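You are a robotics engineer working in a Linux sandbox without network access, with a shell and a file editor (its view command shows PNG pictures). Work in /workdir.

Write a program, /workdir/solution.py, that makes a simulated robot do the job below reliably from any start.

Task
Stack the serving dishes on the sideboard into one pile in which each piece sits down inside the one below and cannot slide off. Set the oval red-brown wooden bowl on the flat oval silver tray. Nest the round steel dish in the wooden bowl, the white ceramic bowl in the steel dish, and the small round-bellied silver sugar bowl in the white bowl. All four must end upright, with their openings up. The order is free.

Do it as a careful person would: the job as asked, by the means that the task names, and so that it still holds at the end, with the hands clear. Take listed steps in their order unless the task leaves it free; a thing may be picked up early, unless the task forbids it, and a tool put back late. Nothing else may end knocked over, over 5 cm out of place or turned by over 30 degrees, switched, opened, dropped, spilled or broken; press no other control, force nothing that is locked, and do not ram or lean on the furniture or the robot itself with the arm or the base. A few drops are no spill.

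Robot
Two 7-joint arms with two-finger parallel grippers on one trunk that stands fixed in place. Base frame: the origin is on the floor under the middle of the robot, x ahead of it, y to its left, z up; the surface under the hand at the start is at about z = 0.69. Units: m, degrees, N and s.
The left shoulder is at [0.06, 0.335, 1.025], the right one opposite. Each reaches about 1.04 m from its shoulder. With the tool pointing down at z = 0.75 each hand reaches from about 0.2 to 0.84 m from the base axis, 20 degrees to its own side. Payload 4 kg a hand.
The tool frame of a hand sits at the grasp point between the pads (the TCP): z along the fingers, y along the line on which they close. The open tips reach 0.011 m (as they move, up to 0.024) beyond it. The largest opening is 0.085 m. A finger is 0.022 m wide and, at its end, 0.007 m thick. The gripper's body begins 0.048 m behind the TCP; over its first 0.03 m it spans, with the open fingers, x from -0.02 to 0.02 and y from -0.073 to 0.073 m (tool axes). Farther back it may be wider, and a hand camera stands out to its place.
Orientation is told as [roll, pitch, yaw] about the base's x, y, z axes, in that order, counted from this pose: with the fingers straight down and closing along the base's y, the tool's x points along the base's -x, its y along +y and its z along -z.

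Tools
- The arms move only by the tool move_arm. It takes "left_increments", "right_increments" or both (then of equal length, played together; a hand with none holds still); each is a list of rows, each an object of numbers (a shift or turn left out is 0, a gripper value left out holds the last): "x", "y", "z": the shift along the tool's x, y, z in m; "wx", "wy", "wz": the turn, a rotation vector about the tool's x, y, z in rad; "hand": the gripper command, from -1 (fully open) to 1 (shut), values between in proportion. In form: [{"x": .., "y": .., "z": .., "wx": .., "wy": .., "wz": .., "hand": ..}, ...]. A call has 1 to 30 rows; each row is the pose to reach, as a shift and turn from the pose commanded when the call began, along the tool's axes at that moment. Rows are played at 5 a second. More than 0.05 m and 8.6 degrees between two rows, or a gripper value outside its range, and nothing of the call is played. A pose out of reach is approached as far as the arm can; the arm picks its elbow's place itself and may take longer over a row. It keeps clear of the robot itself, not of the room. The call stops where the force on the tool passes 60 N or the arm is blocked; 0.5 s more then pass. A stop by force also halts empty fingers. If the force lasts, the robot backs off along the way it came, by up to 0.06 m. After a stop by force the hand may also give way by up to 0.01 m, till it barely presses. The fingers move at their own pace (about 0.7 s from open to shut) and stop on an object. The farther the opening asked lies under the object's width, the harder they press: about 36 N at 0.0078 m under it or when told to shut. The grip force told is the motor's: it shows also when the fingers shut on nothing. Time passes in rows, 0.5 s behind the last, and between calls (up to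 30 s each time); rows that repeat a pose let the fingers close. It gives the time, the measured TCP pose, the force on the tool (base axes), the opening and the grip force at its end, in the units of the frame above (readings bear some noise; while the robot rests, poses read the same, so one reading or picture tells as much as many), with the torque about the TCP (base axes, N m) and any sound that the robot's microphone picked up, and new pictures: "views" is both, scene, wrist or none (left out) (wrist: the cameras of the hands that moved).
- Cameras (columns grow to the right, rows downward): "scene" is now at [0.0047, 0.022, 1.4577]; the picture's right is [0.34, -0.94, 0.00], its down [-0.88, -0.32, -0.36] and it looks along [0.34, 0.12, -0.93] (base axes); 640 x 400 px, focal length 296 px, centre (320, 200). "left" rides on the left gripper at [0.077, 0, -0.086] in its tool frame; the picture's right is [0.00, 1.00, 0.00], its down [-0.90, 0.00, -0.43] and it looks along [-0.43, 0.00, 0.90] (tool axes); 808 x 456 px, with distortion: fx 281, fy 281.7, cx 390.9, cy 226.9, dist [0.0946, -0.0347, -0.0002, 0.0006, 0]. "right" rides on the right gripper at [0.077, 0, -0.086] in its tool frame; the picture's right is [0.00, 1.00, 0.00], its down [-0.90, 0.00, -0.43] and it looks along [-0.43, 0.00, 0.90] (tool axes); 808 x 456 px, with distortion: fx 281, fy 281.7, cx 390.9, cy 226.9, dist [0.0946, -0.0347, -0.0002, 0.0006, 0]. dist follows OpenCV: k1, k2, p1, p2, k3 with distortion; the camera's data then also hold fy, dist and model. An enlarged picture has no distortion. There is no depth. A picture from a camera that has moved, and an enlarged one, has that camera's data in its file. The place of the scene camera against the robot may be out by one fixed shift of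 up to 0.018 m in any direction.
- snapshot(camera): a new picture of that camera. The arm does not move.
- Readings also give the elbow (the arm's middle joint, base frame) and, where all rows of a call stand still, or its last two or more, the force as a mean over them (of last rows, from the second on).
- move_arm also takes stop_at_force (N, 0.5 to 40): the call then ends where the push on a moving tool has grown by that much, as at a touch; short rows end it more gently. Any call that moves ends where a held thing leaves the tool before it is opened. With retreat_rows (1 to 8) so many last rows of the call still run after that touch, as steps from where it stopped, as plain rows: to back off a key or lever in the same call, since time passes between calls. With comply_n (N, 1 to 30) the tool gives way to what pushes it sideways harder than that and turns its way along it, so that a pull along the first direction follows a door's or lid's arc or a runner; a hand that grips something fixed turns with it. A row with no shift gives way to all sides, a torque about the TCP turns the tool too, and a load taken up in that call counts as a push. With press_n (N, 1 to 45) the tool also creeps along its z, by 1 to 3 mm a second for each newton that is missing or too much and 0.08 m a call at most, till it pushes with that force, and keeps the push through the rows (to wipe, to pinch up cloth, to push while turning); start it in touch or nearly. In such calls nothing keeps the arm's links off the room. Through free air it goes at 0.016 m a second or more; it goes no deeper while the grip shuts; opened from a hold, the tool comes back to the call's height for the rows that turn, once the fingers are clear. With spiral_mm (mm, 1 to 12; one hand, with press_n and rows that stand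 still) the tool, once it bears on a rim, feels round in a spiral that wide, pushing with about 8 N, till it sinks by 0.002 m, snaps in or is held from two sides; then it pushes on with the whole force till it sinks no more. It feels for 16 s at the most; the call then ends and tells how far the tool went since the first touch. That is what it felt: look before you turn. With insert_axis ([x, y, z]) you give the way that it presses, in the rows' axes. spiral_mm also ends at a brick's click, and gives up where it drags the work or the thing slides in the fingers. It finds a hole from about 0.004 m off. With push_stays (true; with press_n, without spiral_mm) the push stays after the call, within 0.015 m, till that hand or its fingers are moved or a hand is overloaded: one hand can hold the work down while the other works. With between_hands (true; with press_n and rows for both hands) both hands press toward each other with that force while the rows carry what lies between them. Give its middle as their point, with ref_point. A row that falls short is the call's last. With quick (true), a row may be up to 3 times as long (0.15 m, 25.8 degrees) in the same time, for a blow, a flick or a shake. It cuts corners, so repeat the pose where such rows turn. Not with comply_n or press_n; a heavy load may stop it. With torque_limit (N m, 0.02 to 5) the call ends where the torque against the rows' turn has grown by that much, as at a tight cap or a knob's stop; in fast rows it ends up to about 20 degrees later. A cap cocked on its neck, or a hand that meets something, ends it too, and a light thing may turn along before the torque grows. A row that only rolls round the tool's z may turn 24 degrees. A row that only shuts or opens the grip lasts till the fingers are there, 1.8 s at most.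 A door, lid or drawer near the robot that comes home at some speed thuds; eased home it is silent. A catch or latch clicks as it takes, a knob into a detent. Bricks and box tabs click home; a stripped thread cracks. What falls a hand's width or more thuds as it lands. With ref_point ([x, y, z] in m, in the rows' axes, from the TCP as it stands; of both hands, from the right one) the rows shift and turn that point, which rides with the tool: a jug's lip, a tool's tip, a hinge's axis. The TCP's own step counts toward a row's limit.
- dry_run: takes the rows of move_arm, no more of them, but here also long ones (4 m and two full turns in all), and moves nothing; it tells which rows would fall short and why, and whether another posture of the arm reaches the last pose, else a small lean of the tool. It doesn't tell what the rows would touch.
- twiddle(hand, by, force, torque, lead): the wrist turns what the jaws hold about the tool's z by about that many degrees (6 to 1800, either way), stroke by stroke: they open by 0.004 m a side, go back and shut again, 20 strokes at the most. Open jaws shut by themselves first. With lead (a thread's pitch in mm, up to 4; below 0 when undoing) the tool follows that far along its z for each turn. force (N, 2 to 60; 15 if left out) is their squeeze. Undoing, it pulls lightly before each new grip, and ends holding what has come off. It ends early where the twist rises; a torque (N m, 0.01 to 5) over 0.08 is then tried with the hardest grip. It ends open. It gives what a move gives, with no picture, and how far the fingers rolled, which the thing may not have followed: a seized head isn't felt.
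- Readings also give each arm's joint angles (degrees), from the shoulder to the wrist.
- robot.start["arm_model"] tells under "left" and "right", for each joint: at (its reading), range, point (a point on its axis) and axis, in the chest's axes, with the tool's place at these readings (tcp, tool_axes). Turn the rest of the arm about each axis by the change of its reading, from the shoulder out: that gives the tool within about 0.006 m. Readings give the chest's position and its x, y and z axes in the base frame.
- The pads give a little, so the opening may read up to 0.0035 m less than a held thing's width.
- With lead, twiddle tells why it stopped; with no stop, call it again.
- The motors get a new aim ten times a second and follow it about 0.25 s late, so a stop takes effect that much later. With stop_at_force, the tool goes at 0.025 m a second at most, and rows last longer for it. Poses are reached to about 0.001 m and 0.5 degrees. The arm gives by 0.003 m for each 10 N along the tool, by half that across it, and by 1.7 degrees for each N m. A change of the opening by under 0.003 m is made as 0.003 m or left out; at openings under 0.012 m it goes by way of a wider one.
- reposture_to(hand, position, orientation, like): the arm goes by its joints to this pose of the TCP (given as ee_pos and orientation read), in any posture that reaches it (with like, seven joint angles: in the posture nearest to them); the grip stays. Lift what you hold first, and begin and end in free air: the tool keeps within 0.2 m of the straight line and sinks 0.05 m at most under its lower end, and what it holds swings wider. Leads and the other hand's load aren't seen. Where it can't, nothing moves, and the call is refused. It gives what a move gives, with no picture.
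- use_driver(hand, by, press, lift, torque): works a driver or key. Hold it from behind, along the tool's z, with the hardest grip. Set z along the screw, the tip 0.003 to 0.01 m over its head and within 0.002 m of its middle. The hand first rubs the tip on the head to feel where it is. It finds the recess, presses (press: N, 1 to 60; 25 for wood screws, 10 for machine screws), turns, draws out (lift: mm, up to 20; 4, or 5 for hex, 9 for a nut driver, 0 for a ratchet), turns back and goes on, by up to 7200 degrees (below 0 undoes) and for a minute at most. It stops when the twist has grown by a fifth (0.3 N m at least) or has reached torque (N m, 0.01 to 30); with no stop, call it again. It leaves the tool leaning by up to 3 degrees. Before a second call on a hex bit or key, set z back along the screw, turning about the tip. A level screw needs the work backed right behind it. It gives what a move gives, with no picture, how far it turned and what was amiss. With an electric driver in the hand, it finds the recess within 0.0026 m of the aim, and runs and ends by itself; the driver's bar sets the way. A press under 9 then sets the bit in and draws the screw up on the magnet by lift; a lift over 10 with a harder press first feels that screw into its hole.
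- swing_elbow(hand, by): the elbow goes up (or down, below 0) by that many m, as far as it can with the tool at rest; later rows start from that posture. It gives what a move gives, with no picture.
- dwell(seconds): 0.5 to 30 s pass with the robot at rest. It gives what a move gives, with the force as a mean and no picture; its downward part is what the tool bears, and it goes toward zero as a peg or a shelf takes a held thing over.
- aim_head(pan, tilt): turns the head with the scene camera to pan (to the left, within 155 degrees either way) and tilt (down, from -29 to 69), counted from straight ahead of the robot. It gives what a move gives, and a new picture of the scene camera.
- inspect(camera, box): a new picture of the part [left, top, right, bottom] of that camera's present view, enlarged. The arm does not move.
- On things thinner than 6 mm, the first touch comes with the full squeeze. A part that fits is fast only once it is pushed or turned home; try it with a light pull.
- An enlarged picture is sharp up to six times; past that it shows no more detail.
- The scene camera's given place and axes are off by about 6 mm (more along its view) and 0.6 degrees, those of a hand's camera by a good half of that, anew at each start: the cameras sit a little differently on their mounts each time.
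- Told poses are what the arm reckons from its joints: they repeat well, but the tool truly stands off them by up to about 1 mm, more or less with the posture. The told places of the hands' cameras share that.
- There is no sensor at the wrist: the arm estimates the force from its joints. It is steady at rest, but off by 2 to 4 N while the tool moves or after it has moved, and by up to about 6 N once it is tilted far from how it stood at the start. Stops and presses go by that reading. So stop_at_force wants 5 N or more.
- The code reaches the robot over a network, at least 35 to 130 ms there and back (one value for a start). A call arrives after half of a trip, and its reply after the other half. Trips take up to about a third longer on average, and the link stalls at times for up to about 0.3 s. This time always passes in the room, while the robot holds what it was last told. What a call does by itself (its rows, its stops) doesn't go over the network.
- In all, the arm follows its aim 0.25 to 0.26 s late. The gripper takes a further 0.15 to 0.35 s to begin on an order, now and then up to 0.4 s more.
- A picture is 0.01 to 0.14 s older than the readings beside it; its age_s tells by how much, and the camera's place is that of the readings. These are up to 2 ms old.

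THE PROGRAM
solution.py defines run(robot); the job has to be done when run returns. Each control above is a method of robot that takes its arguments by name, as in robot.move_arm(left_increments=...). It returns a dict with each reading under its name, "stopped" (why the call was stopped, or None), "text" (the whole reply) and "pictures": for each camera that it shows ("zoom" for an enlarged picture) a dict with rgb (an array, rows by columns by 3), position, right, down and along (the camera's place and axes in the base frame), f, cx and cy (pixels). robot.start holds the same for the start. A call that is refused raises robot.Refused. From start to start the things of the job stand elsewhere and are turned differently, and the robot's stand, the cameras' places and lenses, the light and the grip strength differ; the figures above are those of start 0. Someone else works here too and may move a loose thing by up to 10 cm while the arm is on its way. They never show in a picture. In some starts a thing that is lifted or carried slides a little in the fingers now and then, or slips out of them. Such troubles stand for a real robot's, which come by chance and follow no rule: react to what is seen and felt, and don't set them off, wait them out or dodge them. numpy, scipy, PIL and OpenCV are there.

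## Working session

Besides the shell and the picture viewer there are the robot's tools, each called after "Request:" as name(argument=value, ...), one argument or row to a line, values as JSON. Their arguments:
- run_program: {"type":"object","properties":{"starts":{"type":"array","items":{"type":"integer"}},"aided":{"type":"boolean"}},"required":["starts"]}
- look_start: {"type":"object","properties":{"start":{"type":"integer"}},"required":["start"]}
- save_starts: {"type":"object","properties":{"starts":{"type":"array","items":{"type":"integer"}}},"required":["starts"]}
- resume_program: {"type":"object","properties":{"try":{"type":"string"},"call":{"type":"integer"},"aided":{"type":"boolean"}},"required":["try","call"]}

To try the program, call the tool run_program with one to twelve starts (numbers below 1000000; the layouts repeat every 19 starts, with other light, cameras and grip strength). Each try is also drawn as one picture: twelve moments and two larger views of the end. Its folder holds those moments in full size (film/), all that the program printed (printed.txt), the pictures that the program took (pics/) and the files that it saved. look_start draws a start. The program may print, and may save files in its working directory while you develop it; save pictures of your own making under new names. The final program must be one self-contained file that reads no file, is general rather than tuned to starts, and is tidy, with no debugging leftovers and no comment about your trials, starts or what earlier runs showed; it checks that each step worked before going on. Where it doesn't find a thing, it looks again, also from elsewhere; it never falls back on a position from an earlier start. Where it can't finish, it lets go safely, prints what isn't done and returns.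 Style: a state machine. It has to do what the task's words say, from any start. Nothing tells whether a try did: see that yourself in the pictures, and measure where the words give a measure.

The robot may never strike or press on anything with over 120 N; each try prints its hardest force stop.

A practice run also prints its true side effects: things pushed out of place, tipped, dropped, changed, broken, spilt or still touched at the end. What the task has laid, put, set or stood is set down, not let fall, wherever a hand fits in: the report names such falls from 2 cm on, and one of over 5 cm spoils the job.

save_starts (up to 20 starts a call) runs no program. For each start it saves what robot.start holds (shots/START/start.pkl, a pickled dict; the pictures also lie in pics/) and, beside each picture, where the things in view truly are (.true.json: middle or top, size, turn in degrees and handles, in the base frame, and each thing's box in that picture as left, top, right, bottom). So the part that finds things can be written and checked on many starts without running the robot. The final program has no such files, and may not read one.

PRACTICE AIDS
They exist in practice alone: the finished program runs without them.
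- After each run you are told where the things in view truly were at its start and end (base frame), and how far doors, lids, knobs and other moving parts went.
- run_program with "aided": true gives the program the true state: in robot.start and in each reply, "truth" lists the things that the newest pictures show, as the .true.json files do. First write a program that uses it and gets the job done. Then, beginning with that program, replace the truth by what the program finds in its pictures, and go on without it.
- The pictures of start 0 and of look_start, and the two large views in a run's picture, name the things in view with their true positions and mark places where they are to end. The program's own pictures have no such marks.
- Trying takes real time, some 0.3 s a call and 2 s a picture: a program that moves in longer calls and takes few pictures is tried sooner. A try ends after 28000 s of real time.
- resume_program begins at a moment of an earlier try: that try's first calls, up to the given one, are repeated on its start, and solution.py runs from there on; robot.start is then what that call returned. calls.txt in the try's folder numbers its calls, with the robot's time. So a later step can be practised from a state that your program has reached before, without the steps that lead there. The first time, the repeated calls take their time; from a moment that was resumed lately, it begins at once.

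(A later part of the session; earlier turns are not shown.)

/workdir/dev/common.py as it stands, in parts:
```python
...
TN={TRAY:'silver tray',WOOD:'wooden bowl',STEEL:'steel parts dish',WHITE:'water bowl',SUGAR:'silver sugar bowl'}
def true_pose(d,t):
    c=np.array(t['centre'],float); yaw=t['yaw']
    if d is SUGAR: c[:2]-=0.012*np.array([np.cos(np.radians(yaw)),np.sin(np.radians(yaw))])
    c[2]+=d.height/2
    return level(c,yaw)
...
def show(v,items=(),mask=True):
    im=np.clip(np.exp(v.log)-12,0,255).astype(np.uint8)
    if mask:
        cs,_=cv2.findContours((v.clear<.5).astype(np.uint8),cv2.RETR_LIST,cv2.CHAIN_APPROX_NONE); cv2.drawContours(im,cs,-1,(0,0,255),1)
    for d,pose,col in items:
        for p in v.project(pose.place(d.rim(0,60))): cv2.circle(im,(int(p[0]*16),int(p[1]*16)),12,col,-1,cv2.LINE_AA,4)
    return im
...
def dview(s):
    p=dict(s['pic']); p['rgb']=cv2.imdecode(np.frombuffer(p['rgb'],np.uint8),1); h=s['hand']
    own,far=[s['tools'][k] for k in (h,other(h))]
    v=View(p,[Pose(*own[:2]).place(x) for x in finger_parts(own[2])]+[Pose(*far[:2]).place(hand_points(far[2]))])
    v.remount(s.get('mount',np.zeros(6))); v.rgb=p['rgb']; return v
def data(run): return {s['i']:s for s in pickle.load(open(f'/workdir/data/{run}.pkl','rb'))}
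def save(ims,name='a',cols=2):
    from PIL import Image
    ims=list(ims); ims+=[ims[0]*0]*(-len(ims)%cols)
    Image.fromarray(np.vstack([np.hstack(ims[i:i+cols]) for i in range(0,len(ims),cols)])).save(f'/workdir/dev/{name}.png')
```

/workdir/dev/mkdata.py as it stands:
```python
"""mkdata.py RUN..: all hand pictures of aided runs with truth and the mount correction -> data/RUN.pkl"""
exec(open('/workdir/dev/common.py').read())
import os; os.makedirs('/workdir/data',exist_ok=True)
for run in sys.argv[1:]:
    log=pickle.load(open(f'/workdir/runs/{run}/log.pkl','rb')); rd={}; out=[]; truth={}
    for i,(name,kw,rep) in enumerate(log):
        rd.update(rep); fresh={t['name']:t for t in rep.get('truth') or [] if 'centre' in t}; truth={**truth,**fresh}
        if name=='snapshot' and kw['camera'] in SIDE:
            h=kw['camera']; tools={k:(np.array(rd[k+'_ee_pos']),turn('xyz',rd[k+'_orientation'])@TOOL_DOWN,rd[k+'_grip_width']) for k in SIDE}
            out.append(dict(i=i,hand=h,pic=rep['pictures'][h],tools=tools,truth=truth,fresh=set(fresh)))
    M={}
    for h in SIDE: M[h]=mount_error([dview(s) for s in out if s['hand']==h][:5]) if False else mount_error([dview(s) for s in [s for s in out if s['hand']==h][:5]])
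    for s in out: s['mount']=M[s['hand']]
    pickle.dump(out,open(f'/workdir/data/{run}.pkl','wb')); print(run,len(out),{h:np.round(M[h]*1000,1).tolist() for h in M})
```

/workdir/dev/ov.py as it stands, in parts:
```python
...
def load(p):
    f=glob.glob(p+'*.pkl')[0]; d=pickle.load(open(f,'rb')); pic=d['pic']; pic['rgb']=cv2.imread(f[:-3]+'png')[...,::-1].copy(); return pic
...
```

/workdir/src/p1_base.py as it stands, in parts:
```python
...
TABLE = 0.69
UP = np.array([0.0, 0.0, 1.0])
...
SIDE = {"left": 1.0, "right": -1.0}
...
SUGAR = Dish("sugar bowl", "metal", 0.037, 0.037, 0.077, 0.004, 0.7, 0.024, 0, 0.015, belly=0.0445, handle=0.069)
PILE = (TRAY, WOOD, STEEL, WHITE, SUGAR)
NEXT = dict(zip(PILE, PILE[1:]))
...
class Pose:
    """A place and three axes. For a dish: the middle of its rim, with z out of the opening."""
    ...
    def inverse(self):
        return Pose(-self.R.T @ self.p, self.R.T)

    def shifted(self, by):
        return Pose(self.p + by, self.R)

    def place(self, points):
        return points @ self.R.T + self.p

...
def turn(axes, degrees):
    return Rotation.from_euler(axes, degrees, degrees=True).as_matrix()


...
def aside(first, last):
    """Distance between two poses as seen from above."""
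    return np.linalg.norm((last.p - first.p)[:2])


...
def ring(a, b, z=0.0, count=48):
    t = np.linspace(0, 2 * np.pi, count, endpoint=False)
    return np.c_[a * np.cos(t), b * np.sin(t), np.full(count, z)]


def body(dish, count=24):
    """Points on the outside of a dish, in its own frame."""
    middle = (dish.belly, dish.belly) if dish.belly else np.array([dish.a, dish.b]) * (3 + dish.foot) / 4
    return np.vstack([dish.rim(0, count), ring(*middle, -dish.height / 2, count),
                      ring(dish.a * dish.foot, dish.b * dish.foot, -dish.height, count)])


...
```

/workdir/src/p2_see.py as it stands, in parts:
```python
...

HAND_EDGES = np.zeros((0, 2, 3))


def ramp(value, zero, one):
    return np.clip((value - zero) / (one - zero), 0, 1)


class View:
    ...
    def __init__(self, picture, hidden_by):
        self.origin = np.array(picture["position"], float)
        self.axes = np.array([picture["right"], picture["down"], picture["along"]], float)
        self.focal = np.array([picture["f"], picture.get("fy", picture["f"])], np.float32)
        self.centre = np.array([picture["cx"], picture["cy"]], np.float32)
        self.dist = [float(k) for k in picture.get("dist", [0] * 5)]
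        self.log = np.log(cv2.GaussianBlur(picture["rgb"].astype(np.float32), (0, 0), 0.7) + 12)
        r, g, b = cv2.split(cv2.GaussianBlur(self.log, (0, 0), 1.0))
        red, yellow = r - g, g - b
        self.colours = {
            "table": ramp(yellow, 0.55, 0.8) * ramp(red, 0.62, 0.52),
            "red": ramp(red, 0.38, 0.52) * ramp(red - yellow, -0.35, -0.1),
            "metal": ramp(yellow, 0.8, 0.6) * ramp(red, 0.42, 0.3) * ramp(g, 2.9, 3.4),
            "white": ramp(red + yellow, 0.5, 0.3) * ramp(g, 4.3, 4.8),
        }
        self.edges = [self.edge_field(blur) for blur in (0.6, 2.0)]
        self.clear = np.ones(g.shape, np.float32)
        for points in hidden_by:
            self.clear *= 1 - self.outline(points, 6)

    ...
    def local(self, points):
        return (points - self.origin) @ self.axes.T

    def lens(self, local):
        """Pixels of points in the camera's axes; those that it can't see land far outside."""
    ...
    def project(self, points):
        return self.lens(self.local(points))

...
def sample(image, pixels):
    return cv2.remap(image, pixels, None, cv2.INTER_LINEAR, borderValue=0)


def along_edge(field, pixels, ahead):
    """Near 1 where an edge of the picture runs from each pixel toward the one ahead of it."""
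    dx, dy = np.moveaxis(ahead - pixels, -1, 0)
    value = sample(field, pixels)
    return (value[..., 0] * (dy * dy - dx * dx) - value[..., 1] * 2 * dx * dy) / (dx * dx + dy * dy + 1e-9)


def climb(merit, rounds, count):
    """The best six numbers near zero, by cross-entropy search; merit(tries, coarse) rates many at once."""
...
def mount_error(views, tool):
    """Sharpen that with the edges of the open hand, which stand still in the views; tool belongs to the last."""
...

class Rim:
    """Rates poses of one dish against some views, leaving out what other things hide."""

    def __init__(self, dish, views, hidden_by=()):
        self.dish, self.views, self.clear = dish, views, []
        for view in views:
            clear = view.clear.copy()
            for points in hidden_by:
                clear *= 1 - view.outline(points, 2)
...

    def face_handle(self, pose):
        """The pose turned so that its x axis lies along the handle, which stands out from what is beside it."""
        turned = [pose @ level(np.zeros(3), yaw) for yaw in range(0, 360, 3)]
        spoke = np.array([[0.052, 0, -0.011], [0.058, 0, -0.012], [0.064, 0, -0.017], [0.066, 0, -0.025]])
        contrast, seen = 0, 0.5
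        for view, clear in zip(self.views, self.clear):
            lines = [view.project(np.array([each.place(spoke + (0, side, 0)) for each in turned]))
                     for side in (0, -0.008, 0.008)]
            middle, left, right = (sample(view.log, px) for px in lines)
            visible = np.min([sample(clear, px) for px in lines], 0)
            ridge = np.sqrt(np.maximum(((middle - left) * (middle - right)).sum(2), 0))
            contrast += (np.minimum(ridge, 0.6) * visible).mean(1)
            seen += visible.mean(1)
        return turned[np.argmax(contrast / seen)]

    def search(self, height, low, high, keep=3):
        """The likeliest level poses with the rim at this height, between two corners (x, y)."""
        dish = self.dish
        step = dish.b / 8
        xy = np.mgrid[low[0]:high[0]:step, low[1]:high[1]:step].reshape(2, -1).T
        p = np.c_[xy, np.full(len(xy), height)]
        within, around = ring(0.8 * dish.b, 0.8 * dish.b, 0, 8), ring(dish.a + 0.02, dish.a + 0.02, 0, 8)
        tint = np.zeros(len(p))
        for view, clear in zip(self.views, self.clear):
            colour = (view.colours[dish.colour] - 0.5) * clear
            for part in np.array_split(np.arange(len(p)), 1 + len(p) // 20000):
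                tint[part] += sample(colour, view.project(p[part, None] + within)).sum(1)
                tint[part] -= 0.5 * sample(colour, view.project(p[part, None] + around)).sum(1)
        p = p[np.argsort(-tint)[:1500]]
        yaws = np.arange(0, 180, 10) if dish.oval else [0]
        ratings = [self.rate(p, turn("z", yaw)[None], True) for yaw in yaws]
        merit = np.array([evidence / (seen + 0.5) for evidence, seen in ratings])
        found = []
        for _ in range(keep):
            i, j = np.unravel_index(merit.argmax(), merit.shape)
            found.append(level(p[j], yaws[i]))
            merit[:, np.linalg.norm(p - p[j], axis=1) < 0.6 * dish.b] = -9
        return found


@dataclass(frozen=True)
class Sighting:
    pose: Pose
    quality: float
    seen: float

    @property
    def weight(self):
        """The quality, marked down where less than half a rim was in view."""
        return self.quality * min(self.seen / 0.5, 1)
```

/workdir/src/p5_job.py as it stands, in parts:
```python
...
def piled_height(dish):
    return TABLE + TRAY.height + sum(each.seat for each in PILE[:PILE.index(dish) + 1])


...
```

```bash
cd /workdir && python3 - <<'E'
import pickle
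log=pickle.load(open('runs/009_start37/log.pkl','rb'))
for i in (42,345): print(log[i][2]['text'][:900],'\n')
print(log[0][2]['arm_model']['right'])
E
```

```text
t: 109.0
left_ee_pos: [0.3094, 0.5957, 1.0697]
left_orientation: [11.9, 17.9, -180.0]
left_wrist_force: [0.6, -0.3, -0.5]
left_moment: [0.05, 0.09, 0.11]
left_grip_width: 0.0851
left_grip_force: 0.0
left_joint angles: [-117.9, 44.1, -101.5, 95.4, 26.6, 80.4, 18.6]
left_elbow: [-0.086, 0.5789, 1.3321]
right_ee_pos: [0.2728, 0.2936, 0.7811]
right_orientation: [20.1, -0.4, -95.1]
right_wrist_force: [-0.7, -0.8, -2.2]
right_moment: [0.26, 0.04, 0.02]
right_grip_width: 0.0048
right_grip_force: 32.8
right_joint angles: [-90.6, -63.8, -152.1, 57.1, -5.6, 59.6, 10.9]
right_elbow: [0.047, 0.049, 1.208]
right hand out of reach, approached as far as the arm can: row 6 (row 6: the arm would meet the other arm; short by 0.004 m and 4.0 degrees)
right joints allow a turn about the tool's z of: [40.0, -170.0]
chest position: [-0.0, -0.0002, 1.0249]
chest axes: [[1.0, 0.0, 0.0], [0.0, 1.0, 0.0], [0.0, 0 

t: 696.7
left_ee_pos: [0.3098, 0.5854, 1.0693]
left_orientation: [11.9, 18.1, -180.0]
left_wrist_force: [-1.3, -1.4, -1.0]
left_moment: [0.12, -0.22, 0.19]
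left_grip_width: 0.0851
left_grip_force: 0.0
left_joint angles: [76.6, -8.0, 138.9, 99.8, -16.5, 77.2, 68.4]
left_elbow: [0.063, 0.387, 1.4421]
right_ee_pos: [0.2701, 0.2749, 0.7898]
right_orientation: [17.5, -1.0, -95.7]
right_wrist_force: [0.2, 0.1, -1.0]
right_moment: [0.13, 0.27, -0.1]
right_grip_width: 0.0048
right_grip_force: 32.7
right_joint angles: [-90.1, -61.4, -149.5, 61.1, -10.5, 59.5, 15.0]
right_elbow: [0.0441, 0.0409, 1.2229]
right hand out of reach, approached as far as the arm can: row 1 (row 1: the arm would meet the other arm; short by 0.006 m and 1.0 degrees)
right joints allow a turn about the tool's z of: [20.0, -170.0]
chest position: [-0.0, -0.0002, 1.0249]
chest axes: [[1.0, 0.0, 0.0], [0.0, 1.0, 0.0], [0.0, 0 

{'at': [29.02, 21.71, 60.95, 90.9, -19.23, 78.82, -146.13], 'range': [[-175.0, 175.0], [-126.0, 126.0], [-175.0, 175.0], [2.0, 145.0], [-175.0, 175.0], [-117.0, 117.0], [-175.0, 175.0]], 'point': [[0.06, -0.33, -0.1284], [0.0626, -0.3347, 0.0], [0.1338, -0.3025, 0.1955], [0.2048, -0.2595, 0.3889], [0.3774, -0.3686, 0.3463], [0.4637, -0.4265, 0.3258], [0.4637, -0.4264, 0.1583]], 'axis': [[0.0, 0.0, 1.0], [-0.4851, 0.8744, 0.0], [-0.3235, -0.1795, -0.9291], [0.4746, 0.8186, -0.3234], [-0.8134, 0.5483, 0.1941], [0.5589, 0.8292, -0.0003], [0.0004, 0.0001, 1.0]], 'slides': [False, False, False, False, False, False, False], 'tcp': [0.4636, -0.4264, 0.0163], 'tool_axes': [[-1.0, 0.0019, 0.0004], [0.0019, 1.0, -0.0001], [-0.0004, -0.0001, -1.0]]}
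```

```bash
cd /workdir && python3 - <<'E'
p='src/p1_base.py'; s=open(p).read()
old=s[s.index('@dataclass(frozen=True)\nclass Dish'):s.index('PILE = (')]
new='''@dataclass(frozen=True)
class Dish:
    name: str
    colour: str
    a: float  # outer half axes of the rim
    b: float
    height: float
    profile: tuple  # how far the outside stands out from the rim, at even steps down to the foot, in mm
    line: tuple  # a second line that shows inside: how far in from the rim and how far under it
    seat: float = 0.0  # height of the rim over the rim of the dish below, when nested
    lean: float = 0.0  # outward lean of fingers that pinch the wall, in degrees
    depth: float = 0.0  # how far the fingertips go below the rim
    handles: tuple = ()  # where handles end on the x axis
    squareness: float = 2.0  # exponent of the rim's outline

    @property
    def oval(self):
        return self.a != self.b

    @property
    def span(self):
        return max([self.a, *self.handles])

    def rim(self, grow=0.0, count=48):
        points = ring(1, 1, 0, count)
        points /= np.linalg.norm(points, self.squareness, axis=1, keepdims=True)
        return points * (self.a + grow, self.b + grow, 0)

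    def rings(self, count):
        """The outside of the dish as rings from the rim down."""
        depths = np.linspace(0, self.height, len(self.profile))
        return np.array([self.rim(grow / 1000, count) - depth * UP for grow, depth in zip(self.profile, depths)])


TRAY = Dish("silver tray", "metal", 0.138, 0.0683, 0.011, (0, -6), (0.001, 0.001), squareness=2.7)
WOOD = Dish("wooden bowl", "red", 0.117, 0.0775, 0.058, (0, -1, -5, -10, -14, -21, -33), (0.004, 0.002),
            seat=0.050, lean=18, depth=0.020, handles=(0.143, -0.143))
STEEL = Dish("steel dish", "metal", 0.0755, 0.0755, 0.042, (0, -3, -5, -7, -9, -11, -14), (0.0125, 0.029),
             seat=0.008, lean=13, depth=0.022)
WHITE = Dish("white bowl", "white", 0.0783, 0.0783, 0.059, (0, -0.5, -3, -6, -9, -15, -33), (0.003, 0.001),
             seat=0.031, lean=8, depth=0.019)
SUGAR = Dish("sugar bowl", "metal", 0.0365, 0.0365, 0.077, (0, 2, 7, 8, 3, -3, -11), (0.003, 0.009),
             seat=0.024, lean=-12, depth=0.019, handles=(0.067,))
'''
s=s.replace(old,new)
old=s[s.index('def body(dish'):]
new='''def outward(outline):
    """Unit normals of a level, closed outline."""
    normals = np.cross(np.roll(outline, -1, 0) - np.roll(outline, 1, 0), UP)
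    return normals / np.linalg.norm(normals, axis=1, keepdims=True)


def body(dish, count=24):
    """Points on the outside of a dish, in its own frame."""
    return dish.rings(count)[::min(3, len(dish.profile) - 1)].reshape(-1, 3)


def handles(dish):
    """Points on a dish's flat tabs or on its loop of a handle."""
    ys, zs = ((-0.018, 0, 0.018), (-0.004,)) if dish.oval else ((0,), (-0.015, -0.035))
    return np.array([[x, y, z] for end in dish.handles for x in np.linspace(end, 0.85 * end, 3)
                     for y in ys for z in zs]).reshape(-1, 3)
'''
s=s.replace(old,new)
open(p,'w').write(s)

p='src/p2_see.py'; s=open(p).read()
s=s.replace("HAND_EDGES = np.zeros((0, 2, 3))\n","""# Straight edges on one half of the open hand that its camera sees, end to end, in the tool frame
HAND_EDGES = np.reshape([
    11.5, 43.7, 4.8, 11.5, 43.7, -27.6,      -10.7, 42.7, 5.1, -10.7, 42.6, -26.7,
    11.4, 48.9, 4.8, 11.4, 49.0, -27.2,      6.8, 42.5, 9.6, -5.3, 42.6, 9.8,
    11.5, 43.8, -27.7, 11.4, 48.4, -27.8,    7.4, 44.3, -27.8, 7.4, 48.0, -27.5,
    13.9, 33.4, -45.2, 13.9, 26.0, -53.9,    12.4, 1.2, -52.4, 12.4, 7.7, -50.7,
    12.4, 8.2, -50.7, 12.4, 15.0, -50.7,     12.3, 14.8, -50.8, 12.4, 14.8, -53.0], (-1, 2, 3)) / 1000
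""")
s=s.replace('''        self.edges = [''','''        self.colours["shaded"] = 1 - self.colours["table"]
        self.edges = [''')
old=s[s.index('class Rim:'):s.index('    def face_handle')]
new='''class Fit:
    """Rates poses of one dish against some views, leaving out what other things hide."""

    def __init__(self, dish, views, hidden_by=(), colour=None):
        self.dish, self.views, self.clear = dish, views, []
        self.colour = colour or dish.colour
        for view in views:
            clear = view.clear.copy()
            for points in hidden_by:
                clear *= 1 - view.outline(points, 2)
            self.clear.append(clear)
        self.rings = dish.rings(40).astype(np.float32)
        self.normals = outward(self.rings[0])
        self.line = dish.rim(-dish.line[0], 40) - dish.line[1] * UP

    def silhouette(self, eyes):
        """For each eye, given in the dish's frame, the outermost point that it sees on each meridian."""
        out = (self.rings * self.normals).sum(2) - (eyes @ self.normals.T)[:, None]
        down = np.maximum(eyes[:, 2, None] - self.rings[:, 0, 2], 0.001)
        return self.rings[(out / down[..., None]).argmax(1), np.arange(len(self.normals))]

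    def rate(self, p, R, coarse):
        """Per pose, the evidence for it and the number of whole outlines that the views show."""
        evidence, seen = np.zeros(len(p)), np.zeros(len(p))
        for view, clear in zip(self.views, self.clear):
            origins, axes = view.local(p)[:, None], (view.axes @ R).transpose(0, 2, 1)

            def pixels(points):
                return view.lens(points @ axes + origins)

            def on_edge(px, ahead):
                return (along_edge(view.edges[coarse], px, ahead) * sample(clear, px)).mean(1)

            def on_ring(points):
                px = pixels(points)
                return on_edge(px, px + np.roll(px, 1, 1) - np.roll(px, -1, 1))

            def coloured(points):
                px = pixels(points)
                return ((sample(view.colours[self.colour], px) - 0.5) * sample(clear, px)).mean(1)

            outline = self.silhouette(((view.origin - p)[:, None] @ R)[:, 0])
            outline_px = pixels(outline)
            seen += sample(clear, outline_px).mean(1)
            evidence += 0.7 * on_edge(outline_px, pixels(outline + 0.002 * np.cross(UP, self.normals)))
            evidence += 0.35 * (on_ring(self.rings[0]) + on_ring(self.line))
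            evidence += 0.7 * coloured((outline - 0.007 * self.normals)[:, ::2]) + 0.3 * coloured(0.5 * self.rings[0, ::5])
            evidence -= 0.5 * coloured((outline + 0.007 * self.normals)[:, 1::2])
        return evidence, seen

    def refine(self, start, spread, pivot=None, rounds=12, count=400):
        """Best pose near start; spread is the doubt about its shift (m) and turn (degrees)."""
        pivot = start.p if pivot is None else pivot

        def poses(tries):
            steps = tries * spread
            R = Rotation.from_rotvec(steps[:, 3:], degrees=True).as_matrix()
            return pivot + R @ (start.p - pivot) + steps[:, :3], R @ start.R

        def merit(tries, coarse):
            evidence, seen = self.rate(*poses(tries), coarse)
            return evidence / max(np.median(seen), 1) - 0.01 * (tries ** 2).sum(1)

        p, R = poses(climb(merit, rounds, count)[None])
        evidence, seen = self.rate(p, R, False)
        pose = Pose(p[0], R[0])
        if not self.dish.oval:
            pose = Pose(pose.p, pose.R @ turn("z", -(start.inverse() @ pose).yaw))
        return Sighting(pose, evidence[0] / max(seen[0], 0.3), seen[0])

'''
s=s.replace(old,new)
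s=s.replace("(view.colours[dish.colour] - 0.5) * clear","(view.colours[self.colour] - 0.5) * clear")
s=s.replace("[[0.052, 0, -0.011], [0.058, 0, -0.012], [0.064, 0, -0.017], [0.066, 0, -0.025]]","[[0.051, 0, -0.011], [0.057, 0, -0.012], [0.063, 0, -0.017], [0.065, 0, -0.025]]")
s=s.replace('self.rate(p, turn("z", yaw)[None], True)','self.rate(p, turn("z", yaw)[None], True)')
open(p,'w').write(s)
for p in ('dev/common.py',):
    s=open(p).read(); s=s.replace("c[:2]-=0.012*","c[:2]-=0.0105*"); open(p,'w').write(s)
p='dev/mkdata.py'; s=open(p).read()
s=s[:s.index("    for h in SIDE: M[h]")]+"""    for h in SIDE:
        S=[s for s in out if s['hand']==h][:5]; M[h]=mount_error([dview(s) for s in S],Pose(*S[-1]['tools'][h][:2]))
"""+s[s.index("    for s in out: s['mount']"):]
open(p,'w').write(s)
E
sed -i 's/\bRim(/Fit(/g; s/\brim\.refine/fit.refine/g' src/p5_job.py
python3 dev/mkdata.py 008_start19 008_start37 009_start19 009_start37 009_start30 009_start26 007_start19
cat > dev/ev1.py <<'E'
"""level + free fits from the truth for groups of consecutive pictures"""
exec(open('/workdir/dev/common.py').read())
from collections import defaultdict
res=defaultdict(list)
for run in sys.argv[1:]:
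    D=data(run); ks=sorted(D); groups=[]
    for k in ks[10:]:
        if groups and k==groups[-1][-1]+1: groups[-1].append(k)
        else: groups.append([k])
    done=set()
    for g in groups:
        s=D[g[-1]]; tr=s['truth']; vs=None
        P={d:true_pose(d,tr[TN[d]]) for d in PILE}
        for d in PILE:
            if not any(TN[d] in D[k]['fresh'] for k in g): continue
            t=tr[TN[d]]; tp=P[d]; key=(d,tuple(np.round(tp.p,2)),tuple(np.round(np.concatenate([D[k]['tools'][D[k]['hand']][0] for k in g]),2)),tuple(np.round(P[NEXT.get(d,d)].p,1)))
            if key in done: continue
            done.add(key)
            hs=[h for h in (TABLE+d.height,piled_height(d)) if abs(tp.p[2]-h)<0.004]
            if not hs or t['tilt']>4: continue
            up=[u for u in PILE[PILE.index(d)+1:] if aside(P[u],tp)<0.04]
            kind=('piled' if tp.p[2]>TABLE+d.height+0.002 else 'free')+'+%d'%len(up)
            vs=vs or [dview(D[k]) for k in g]
            for col in ([None,'shaded'] if d is TRAY and up else [None]):
                f=Fit(d,vs,[P[u].place(body(u)) for u in PILE[PILE.index(d)+1:]],col); st=tp.shifted(np.array([.003,-.002,0]))
                a=f.refine(st,(0.005,0.005,0,0,0,4),rounds=9,count=200)
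                if a.seen<0.5: continue
                b=f.refine(a.pose,(0.005,0.005,0.004,4,4,4))
                res[d.name,kind,col].append((a.quality,aside(a.pose,tp)*1e3,b.quality-a.quality,b.pose.tilt,abs(b.pose.p[2]-tp.p[2])*1e3,run,g[-1]))
for k in sorted(res,key=str):
    r=np.array([x[:5] for x in res[k]]); w=res[k][r[:,0].argmin()]
    print('%-12s %-8s %-6s n%3d'%(*k,len(r)),'q min/10/med %.2f %.2f %.2f'%tuple(np.percentile(r[:,0],[0,10,50])),'| err med/90/max %.1f %.1f %.1f'%tuple(np.percentile(r[:,1],[50,90,100])),'| free gain 90/max %.2f %.2f'%tuple(np.percentile(r[:,2],[90,100])),'tilt %.0f %.0f'%tuple(np.percentile(r[:,3],[90,100])),'dz %.0f %.0f'%tuple(np.percentile(r[:,4],[90,100])),w[5][4:],w[6])
E
(time python3 dev/ev1.py 009_start19 009_start26 009_start30 > /tmp/a.txt) 2>&1 | grep real & python3 dev/ev1.py 009_start37 > /tmp/b.txt; wait; cat /tmp/a.txt; echo; cat /tmp/b.txt
```

```text
008_start19 120 {'left': [-0.1, 1.9, -2.5, -8.6, -1.6, 1.7], 'right': [2.7, 1.7, 1.1, 4.4, -3.8, 0.9]}
008_start37 72 {'left': [0.8, 1.4, -5.0, 3.6, 2.8, -1.0], 'right': [2.6, 2.6, 1.2, -3.7, 5.3, 1.3]}
009_start19 124 {'left': [0.0, 1.7, -2.6, -8.8, -1.9, 1.6], 'right': [2.0, 1.9, 1.1, 4.8, -3.6, 0.9]}
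009_start37 256 {'left': [1.0, 1.4, -4.9, 3.7, 2.4, 0.2], 'right': [1.9, 2.7, 0.8, -3.5, 5.9, 1.4]}
009_start30 95 {'left': [1.3, 3.3, 0.2, -3.3, 0.5, -0.9], 'right': [-2.1, 1.4, -4.6, 4.0, 2.2, -0.1]}
009_start26 65 {'left': [0.9, 2.5, 3.6, 2.4, -4.6, -5.2], 'right': [-0.3, -2.7, -1.2, -0.7, 1.6, 5.4]}
007_start19 126 {'left': [0.1, 1.5, -2.5, -8.7, -1.7, 1.3], 'right': [2.1, 2.0, 0.9, 5.3, -3.4, 2.1]}
real	0m58.741s
silver tray  free+0   None   n  7 q min/10/med 1.52 1.55 1.65 | err med/90/max 1.0 1.7 2.0 | free gain 90/max 0.01 0.02 tilt 2 2 dz 1 1 start30 46
silver tray  free+1   shaded n 21 q min/10/med 1.01 1.06 1.20 | err med/90/max 4.6 13.2 14.3 | free gain 90/max 0.11 0.14 tilt 3 7 dz 5 5 start26 109
silver tray  free+1   None   n 21 q min/10/med 0.66 0.85 0.98 | err med/90/max 4.9 12.4 14.1 | free gain 90/max 0.08 0.11 tilt 5 7 dz 4 5 start30 63
silver tray  free+2   shaded n  6 q min/10/med 1.06 1.09 1.25 | err med/90/max 2.9 3.6 4.1 | free gain 90/max 0.09 0.11 tilt 6 7 dz 3 4 start30 83
silver tray  free+2   None   n  6 q min/10/med 0.72 0.76 0.83 | err med/90/max 2.8 3.7 4.1 | free gain 90/max 0.07 0.10 tilt 4 4 dz 4 5 start30 83
silver tray  free+3   shaded n  7 q min/10/med 1.11 1.16 1.22 | err med/90/max 2.9 4.5 5.0 | free gain 90/max 0.10 0.12 tilt 3 3 dz 2 3 start30 137
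silver tray  free+3   None   n  7 q min/10/med 0.82 0.84 0.87 | err med/90/max 2.8 4.9 5.8 | free gain 90/max 0.08 0.13 tilt 3 4 dz 3 3 start19 102
silver tray  free+4   shaded n  6 q min/10/med 0.91 0.99 1.13 | err med/90/max 6.2 10.8 13.4 | free gain 90/max 0.09 0.14 tilt 2 2 dz 2 2 start30 158
silver tray  free+4   None   n  5 q min/10/med 0.78 0.81 0.95 | err med/90/max 5.0 8.1 8.1 | free gain 90/max 0.06 0.07 tilt 4 4 dz 2 2 start30 145
steel dish   free+0   None   n 15 q min/10/med 1.00 1.20 1.43 | err med/90/max 1.7 3.8 6.1 | free gain 90/max 0.13 0.21 tilt 2 3 dz 2 2 start26 38
steel dish   piled+0  None   n 13 q min/10/med 1.04 1.11 1.41 | err med/90/max 0.9 3.0 5.4 | free gain 90/max 0.17 0.19 tilt 3 3 dz 2 6 start26 83
steel dish   piled+1  None   n  8 q min/10/med 0.64 0.69 0.97 | err med/90/max 8.6 21.6 22.9 | free gain 90/max 0.21 0.27 tilt 5 5 dz 3 4 start30 121
steel dish   piled+2  None   n  3 q min/10/med 0.81 0.81 0.82 | err med/90/max 19.4 20.1 20.2 | free gain 90/max 0.06 0.06 tilt 4 4 dz 2 2 start30 140
sugar bowl   free+0   None   n 53 q min/10/med 0.88 1.09 1.44 | err med/90/max 1.6 2.9 3.7 | free gain 90/max 0.10 0.16 tilt 5 6 dz 3 7 start19 140
sugar bowl   piled+0  None   n  7 q min/10/med 0.78 0.80 0.86 | err med/90/max 1.7 5.7 10.8 | free gain 90/max 0.24 0.28 tilt 8 8 dz 3 4 start30 149
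white bowl   free+0   None   n 12 q min/10/med 0.59 0.67 1.51 | err med/90/max 1.9 4.0 6.3 | free gain 90/max 0.11 0.14 tilt 3 4 dz 2 4 start19 35
white bowl   piled+0  None   n  3 q min/10/med 1.21 1.25 1.41 | err med/90/max 1.1 1.6 1.8 | free gain 90/max 0.16 0.18 tilt 3 3 dz 1 1 start30 137
white bowl   piled+1  None   n  8 q min/10/med 0.84 1.10 1.35 | err med/90/max 0.7 1.3 1.9 | free gain 90/max 0.13 0.15 tilt 3 5 dz 3 4 start30 171
wooden bowl  free+0   None   n  8 q min/10/med 1.34 1.39 1.51 | err med/90/max 2.3 3.6 3.8 | free gain 90/max 0.13 0.21 tilt 2 2 dz 4 5 start30 34
wooden bowl  piled+0  None   n 22 q min/10/med 1.08 1.22 1.35 | err med/90/max 2.4 2.6 2.8 | free gain 90/max 0.14 0.19 tilt 3 4 dz 6 7 start19 66
wooden bowl  piled+1  None   n 13 q min/10/med 0.87 0.95 1.07 | err med/90/max 2.5 4.1 4.7 | free gain 90/max 0.11 0.14 tilt 5 6 dz 3 7 start19 99
wooden bowl  piled+2  None   n  7 q min/10/med 0.92 0.93 0.99 | err med/90/max 3.0 5.0 5.4 | free gain 90/max 0.10 0.11 tilt 4 4 dz 4 6 start19 102
wooden bowl  piled+3  None   n 12 q min/10/med 0.90 0.95 1.03 | err med/90/max 1.6 5.0 5.1 | free gain 90/max 0.10 0.11 tilt 3 4 dz 3 5 start19 164

silver tray  free+0   None   n 16 q min/10/med 1.41 1.48 1.70 | err med/90/max 0.9 1.2 2.5 | free gain 90/max 0.05 0.07 tilt 4 5 dz 5 6 start37 387
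silver tray  free+1   shaded n 17 q min/10/med 0.80 0.96 1.31 | err med/90/max 1.5 7.2 10.0 | free gain 90/max 0.19 0.28 tilt 5 6 dz 3 4 start37 59
silver tray  free+1   None   n 17 q min/10/med 0.64 0.75 1.00 | err med/90/max 1.8 9.0 9.8 | free gain 90/max 0.13 0.17 tilt 4 4 dz 3 4 start37 159
silver tray  free+2   shaded n 18 q min/10/med 0.73 0.84 1.10 | err med/90/max 3.9 8.1 11.0 | free gain 90/max 0.13 0.18 tilt 4 6 dz 4 6 start37 255
silver tray  free+2   None   n 18 q min/10/med 0.50 0.51 0.80 | err med/90/max 6.0 9.3 14.0 | free gain 90/max 0.12 0.14 tilt 4 6 dz 6 7 start37 247
silver tray  free+3   shaded n  4 q min/10/med 1.13 1.14 1.17 | err med/90/max 3.3 5.5 5.8 | free gain 90/max 0.11 0.13 tilt 4 4 dz 2 2 start37 573
silver tray  free+3   None   n  4 q min/10/med 0.74 0.78 0.87 | err med/90/max 4.7 6.6 6.9 | free gain 90/max 0.15 0.17 tilt 4 4 dz 4 4 start37 557
steel dish   free+0   None   n 39 q min/10/med 0.10 0.97 1.28 | err med/90/max 1.1 3.1 3.4 | free gain 90/max 0.11 0.13 tilt 2 5 dz 2 4 start37 384
steel dish   piled+0  None   n 34 q min/10/med 0.91 1.30 1.50 | err med/90/max 0.7 4.2 11.6 | free gain 90/max 0.21 0.32 tilt 3 5 dz 3 4 start37 73
steel dish   piled+1  None   n  5 q min/10/med 0.77 0.80 0.87 | err med/90/max 7.0 12.1 15.2 | free gain 90/max 0.27 0.29 tilt 6 6 dz 5 6 start37 573
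sugar bowl   free+0   None   n 62 q min/10/med 0.50 0.88 1.27 | err med/90/max 1.2 1.7 10.4 | free gain 90/max 0.10 0.22 tilt 5 8 dz 5 7 start37 159
white bowl   free+0   None   n 31 q min/10/med 0.42 1.37 1.65 | err med/90/max 2.0 2.8 5.9 | free gain 90/max 0.09 0.20 tilt 2 4 dz 2 4 start37 70
white bowl   piled+0  None   n  9 q min/10/med 1.08 1.28 1.46 | err med/90/max 1.3 3.0 5.2 | free gain 90/max 0.13 0.18 tilt 3 3 dz 4 5 start37 573
wooden bowl  free+0   None   n  6 q min/10/med 1.01 1.16 1.34 | err med/90/max 1.6 3.1 3.3 | free gain 90/max 0.14 0.15 tilt 4 5 dz 4 4 start37 407
wooden bowl  piled+0  None   n 26 q min/10/med 0.83 1.13 1.28 | err med/90/max 1.8 6.2 7.8 | free gain 90/max 0.16 0.20 tilt 4 6 dz 4 7 start37 159
wooden bowl  piled+1  None   n 36 q min/10/med 0.83 0.91 1.06 | err med/90/max 1.7 2.8 3.7 | free gain 90/max 0.18 0.27 tilt 5 6 dz 5 7 start37 212
wooden bowl  piled+2  None   n  8 q min/10/med 0.70 0.76 0.96 | err med/90/max 3.2 4.6 7.1 | free gain 90/max 0.13 0.15 tilt 5 7 dz 6 8 start37 573
```

```bash
cd /workdir && cat > dev/ev2.py <<'E'
exec(open('/workdir/dev/common.py').read())
ims=[]
for run,g in [('009_start30',[144,145,148,149]),('009_start19',[160,161,162,163,164,165,166]),('009_start19',[118]),('009_start37',[568]),('009_start30',[131]),('009_start26',[49,50,51,52])]:
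    D=data(run); g=[k for k in g if k in D]; vs=[dview(D[k]) for k in g]; tp=true_pose(SUGAR,D[g[-1]]['truth'][TN[SUGAR]])
    out=[]
    for v in vs:
        r,gg,b=cv2.split(cv2.GaussianBlur(v.log,(0,0),1.0))
        v.colours['s1']=v.colours['metal']*(1-v.colours['white'])
        v.colours['s2']=(1-v.colours['table'])*(1-v.colours['white'])*(1-v.colours['red'])
        v.colours['s3']=(1-v.colours['table'])*ramp(gg,5.0,4.4)*(1-v.colours['red'])
    for col in ('metal','s1','s2','s3'):
        a=Fit(SUGAR,vs,(),col).refine(tp,(0.005,0.005,0,0,0,4),rounds=9,count=200); out.append('%s %.2f/%.1f e%.0f'%(col,a.quality,a.seen,aside(a.pose,tp)*1e3))
    print(run,g,out)
    for v in vs[:2]:
        c=v.project(tp.p).astype(int)
        if 0<c[0]<808 and 0<c[1]<456:
            crop=lambda im: cv2.resize(cv2.getRectSubPix(im,(200,200),(float(c[0]),float(c[1]))),(260,260))
            ims+=[crop(show(v,[(SUGAR,tp,(0,255,0))]))]+[crop(np.dstack([v.colours[k] for k in ('metal','white','s3')]).__mul__(255).astype(np.uint8))]
save(ims,'a',6)
E
python3 dev/ev2.py
```

```text
009_start30 [144, 145, 148, 149] ['metal 0.78/3.5 e1', 's1 0.93/3.6 e1', 's2 0.95/3.6 e1', 's3 0.77/3.6 e1']
009_start19 [163, 164] ['metal 0.63/2.0 e1', 's1 0.59/2.0 e1', 's2 0.74/2.0 e8', 's3 0.66/2.0 e7']
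009_start19 [118] ['metal 1.62/1.0 e1', 's1 1.52/1.0 e2', 's2 1.51/1.0 e1', 's3 1.52/1.0 e2']Traceback (most recent call last):
  File "/workdir/dev/ev2.py", line 4, in <module>
    D=data(run); g=[k for k in g if k in D]; vs=[dview(D[k]) for k in g]; tp=true_pose(SUGAR,D[g[-1]]['truth'][TN[SUGAR]])
                                                                                               ~^^^^
IndexError: list index out of range
```

View /workdir/dev/a.png

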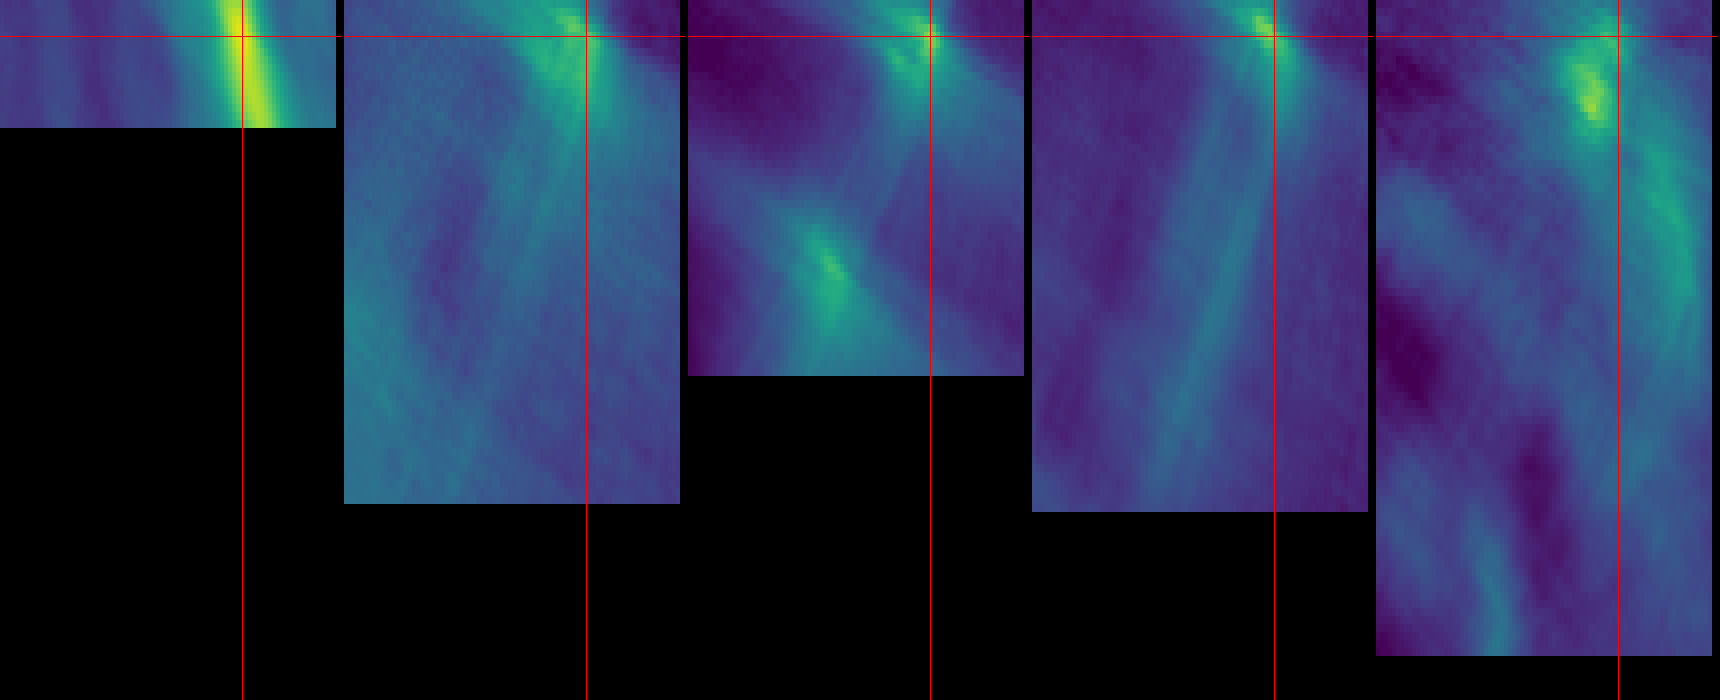

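```bash
cd /workdir && sed -i "s/\[568\]/[567]/; s/\[160,161,162,163,164,165,166\]/[163,164,167,168]/" dev/ev2.py && python3 dev/ev2.py
```

```text
009_start30 [144, 145, 148, 149] ['metal 0.78/3.5 e1', 's1 0.93/3.6 e1', 's2 0.95/3.6 e1', 's3 0.77/3.6 e1']
009_start19 [163, 164, 167, 168] ['metal 0.65/3.0 e1', 's1 0.66/3.0 e1', 's2 0.71/3.0 e1', 's3 0.63/3.0 e1']
009_start19 [118] ['metal 1.62/1.0 e1', 's1 1.52/1.0 e2', 's2 1.51/1.0 e1', 's3 1.52/1.0 e2']
009_start37 [567] ['metal 1.36/1.0 e1', 's1 1.27/1.0 e0', 's2 1.26/1.0 e1', 's3 1.22/1.0 e1']
009_start30 [131] ['metal 1.13/1.0 e1', 's1 1.11/1.0 e2', 's2 1.17/1.0 e2', 's3 1.23/1.0 e1']
009_start26 [51, 52] ['metal 1.36/1.0 e2', 's1 1.34/1.0 e2', 's2 1.32/1.0 e2', 's3 1.26/1.0 e2']
```

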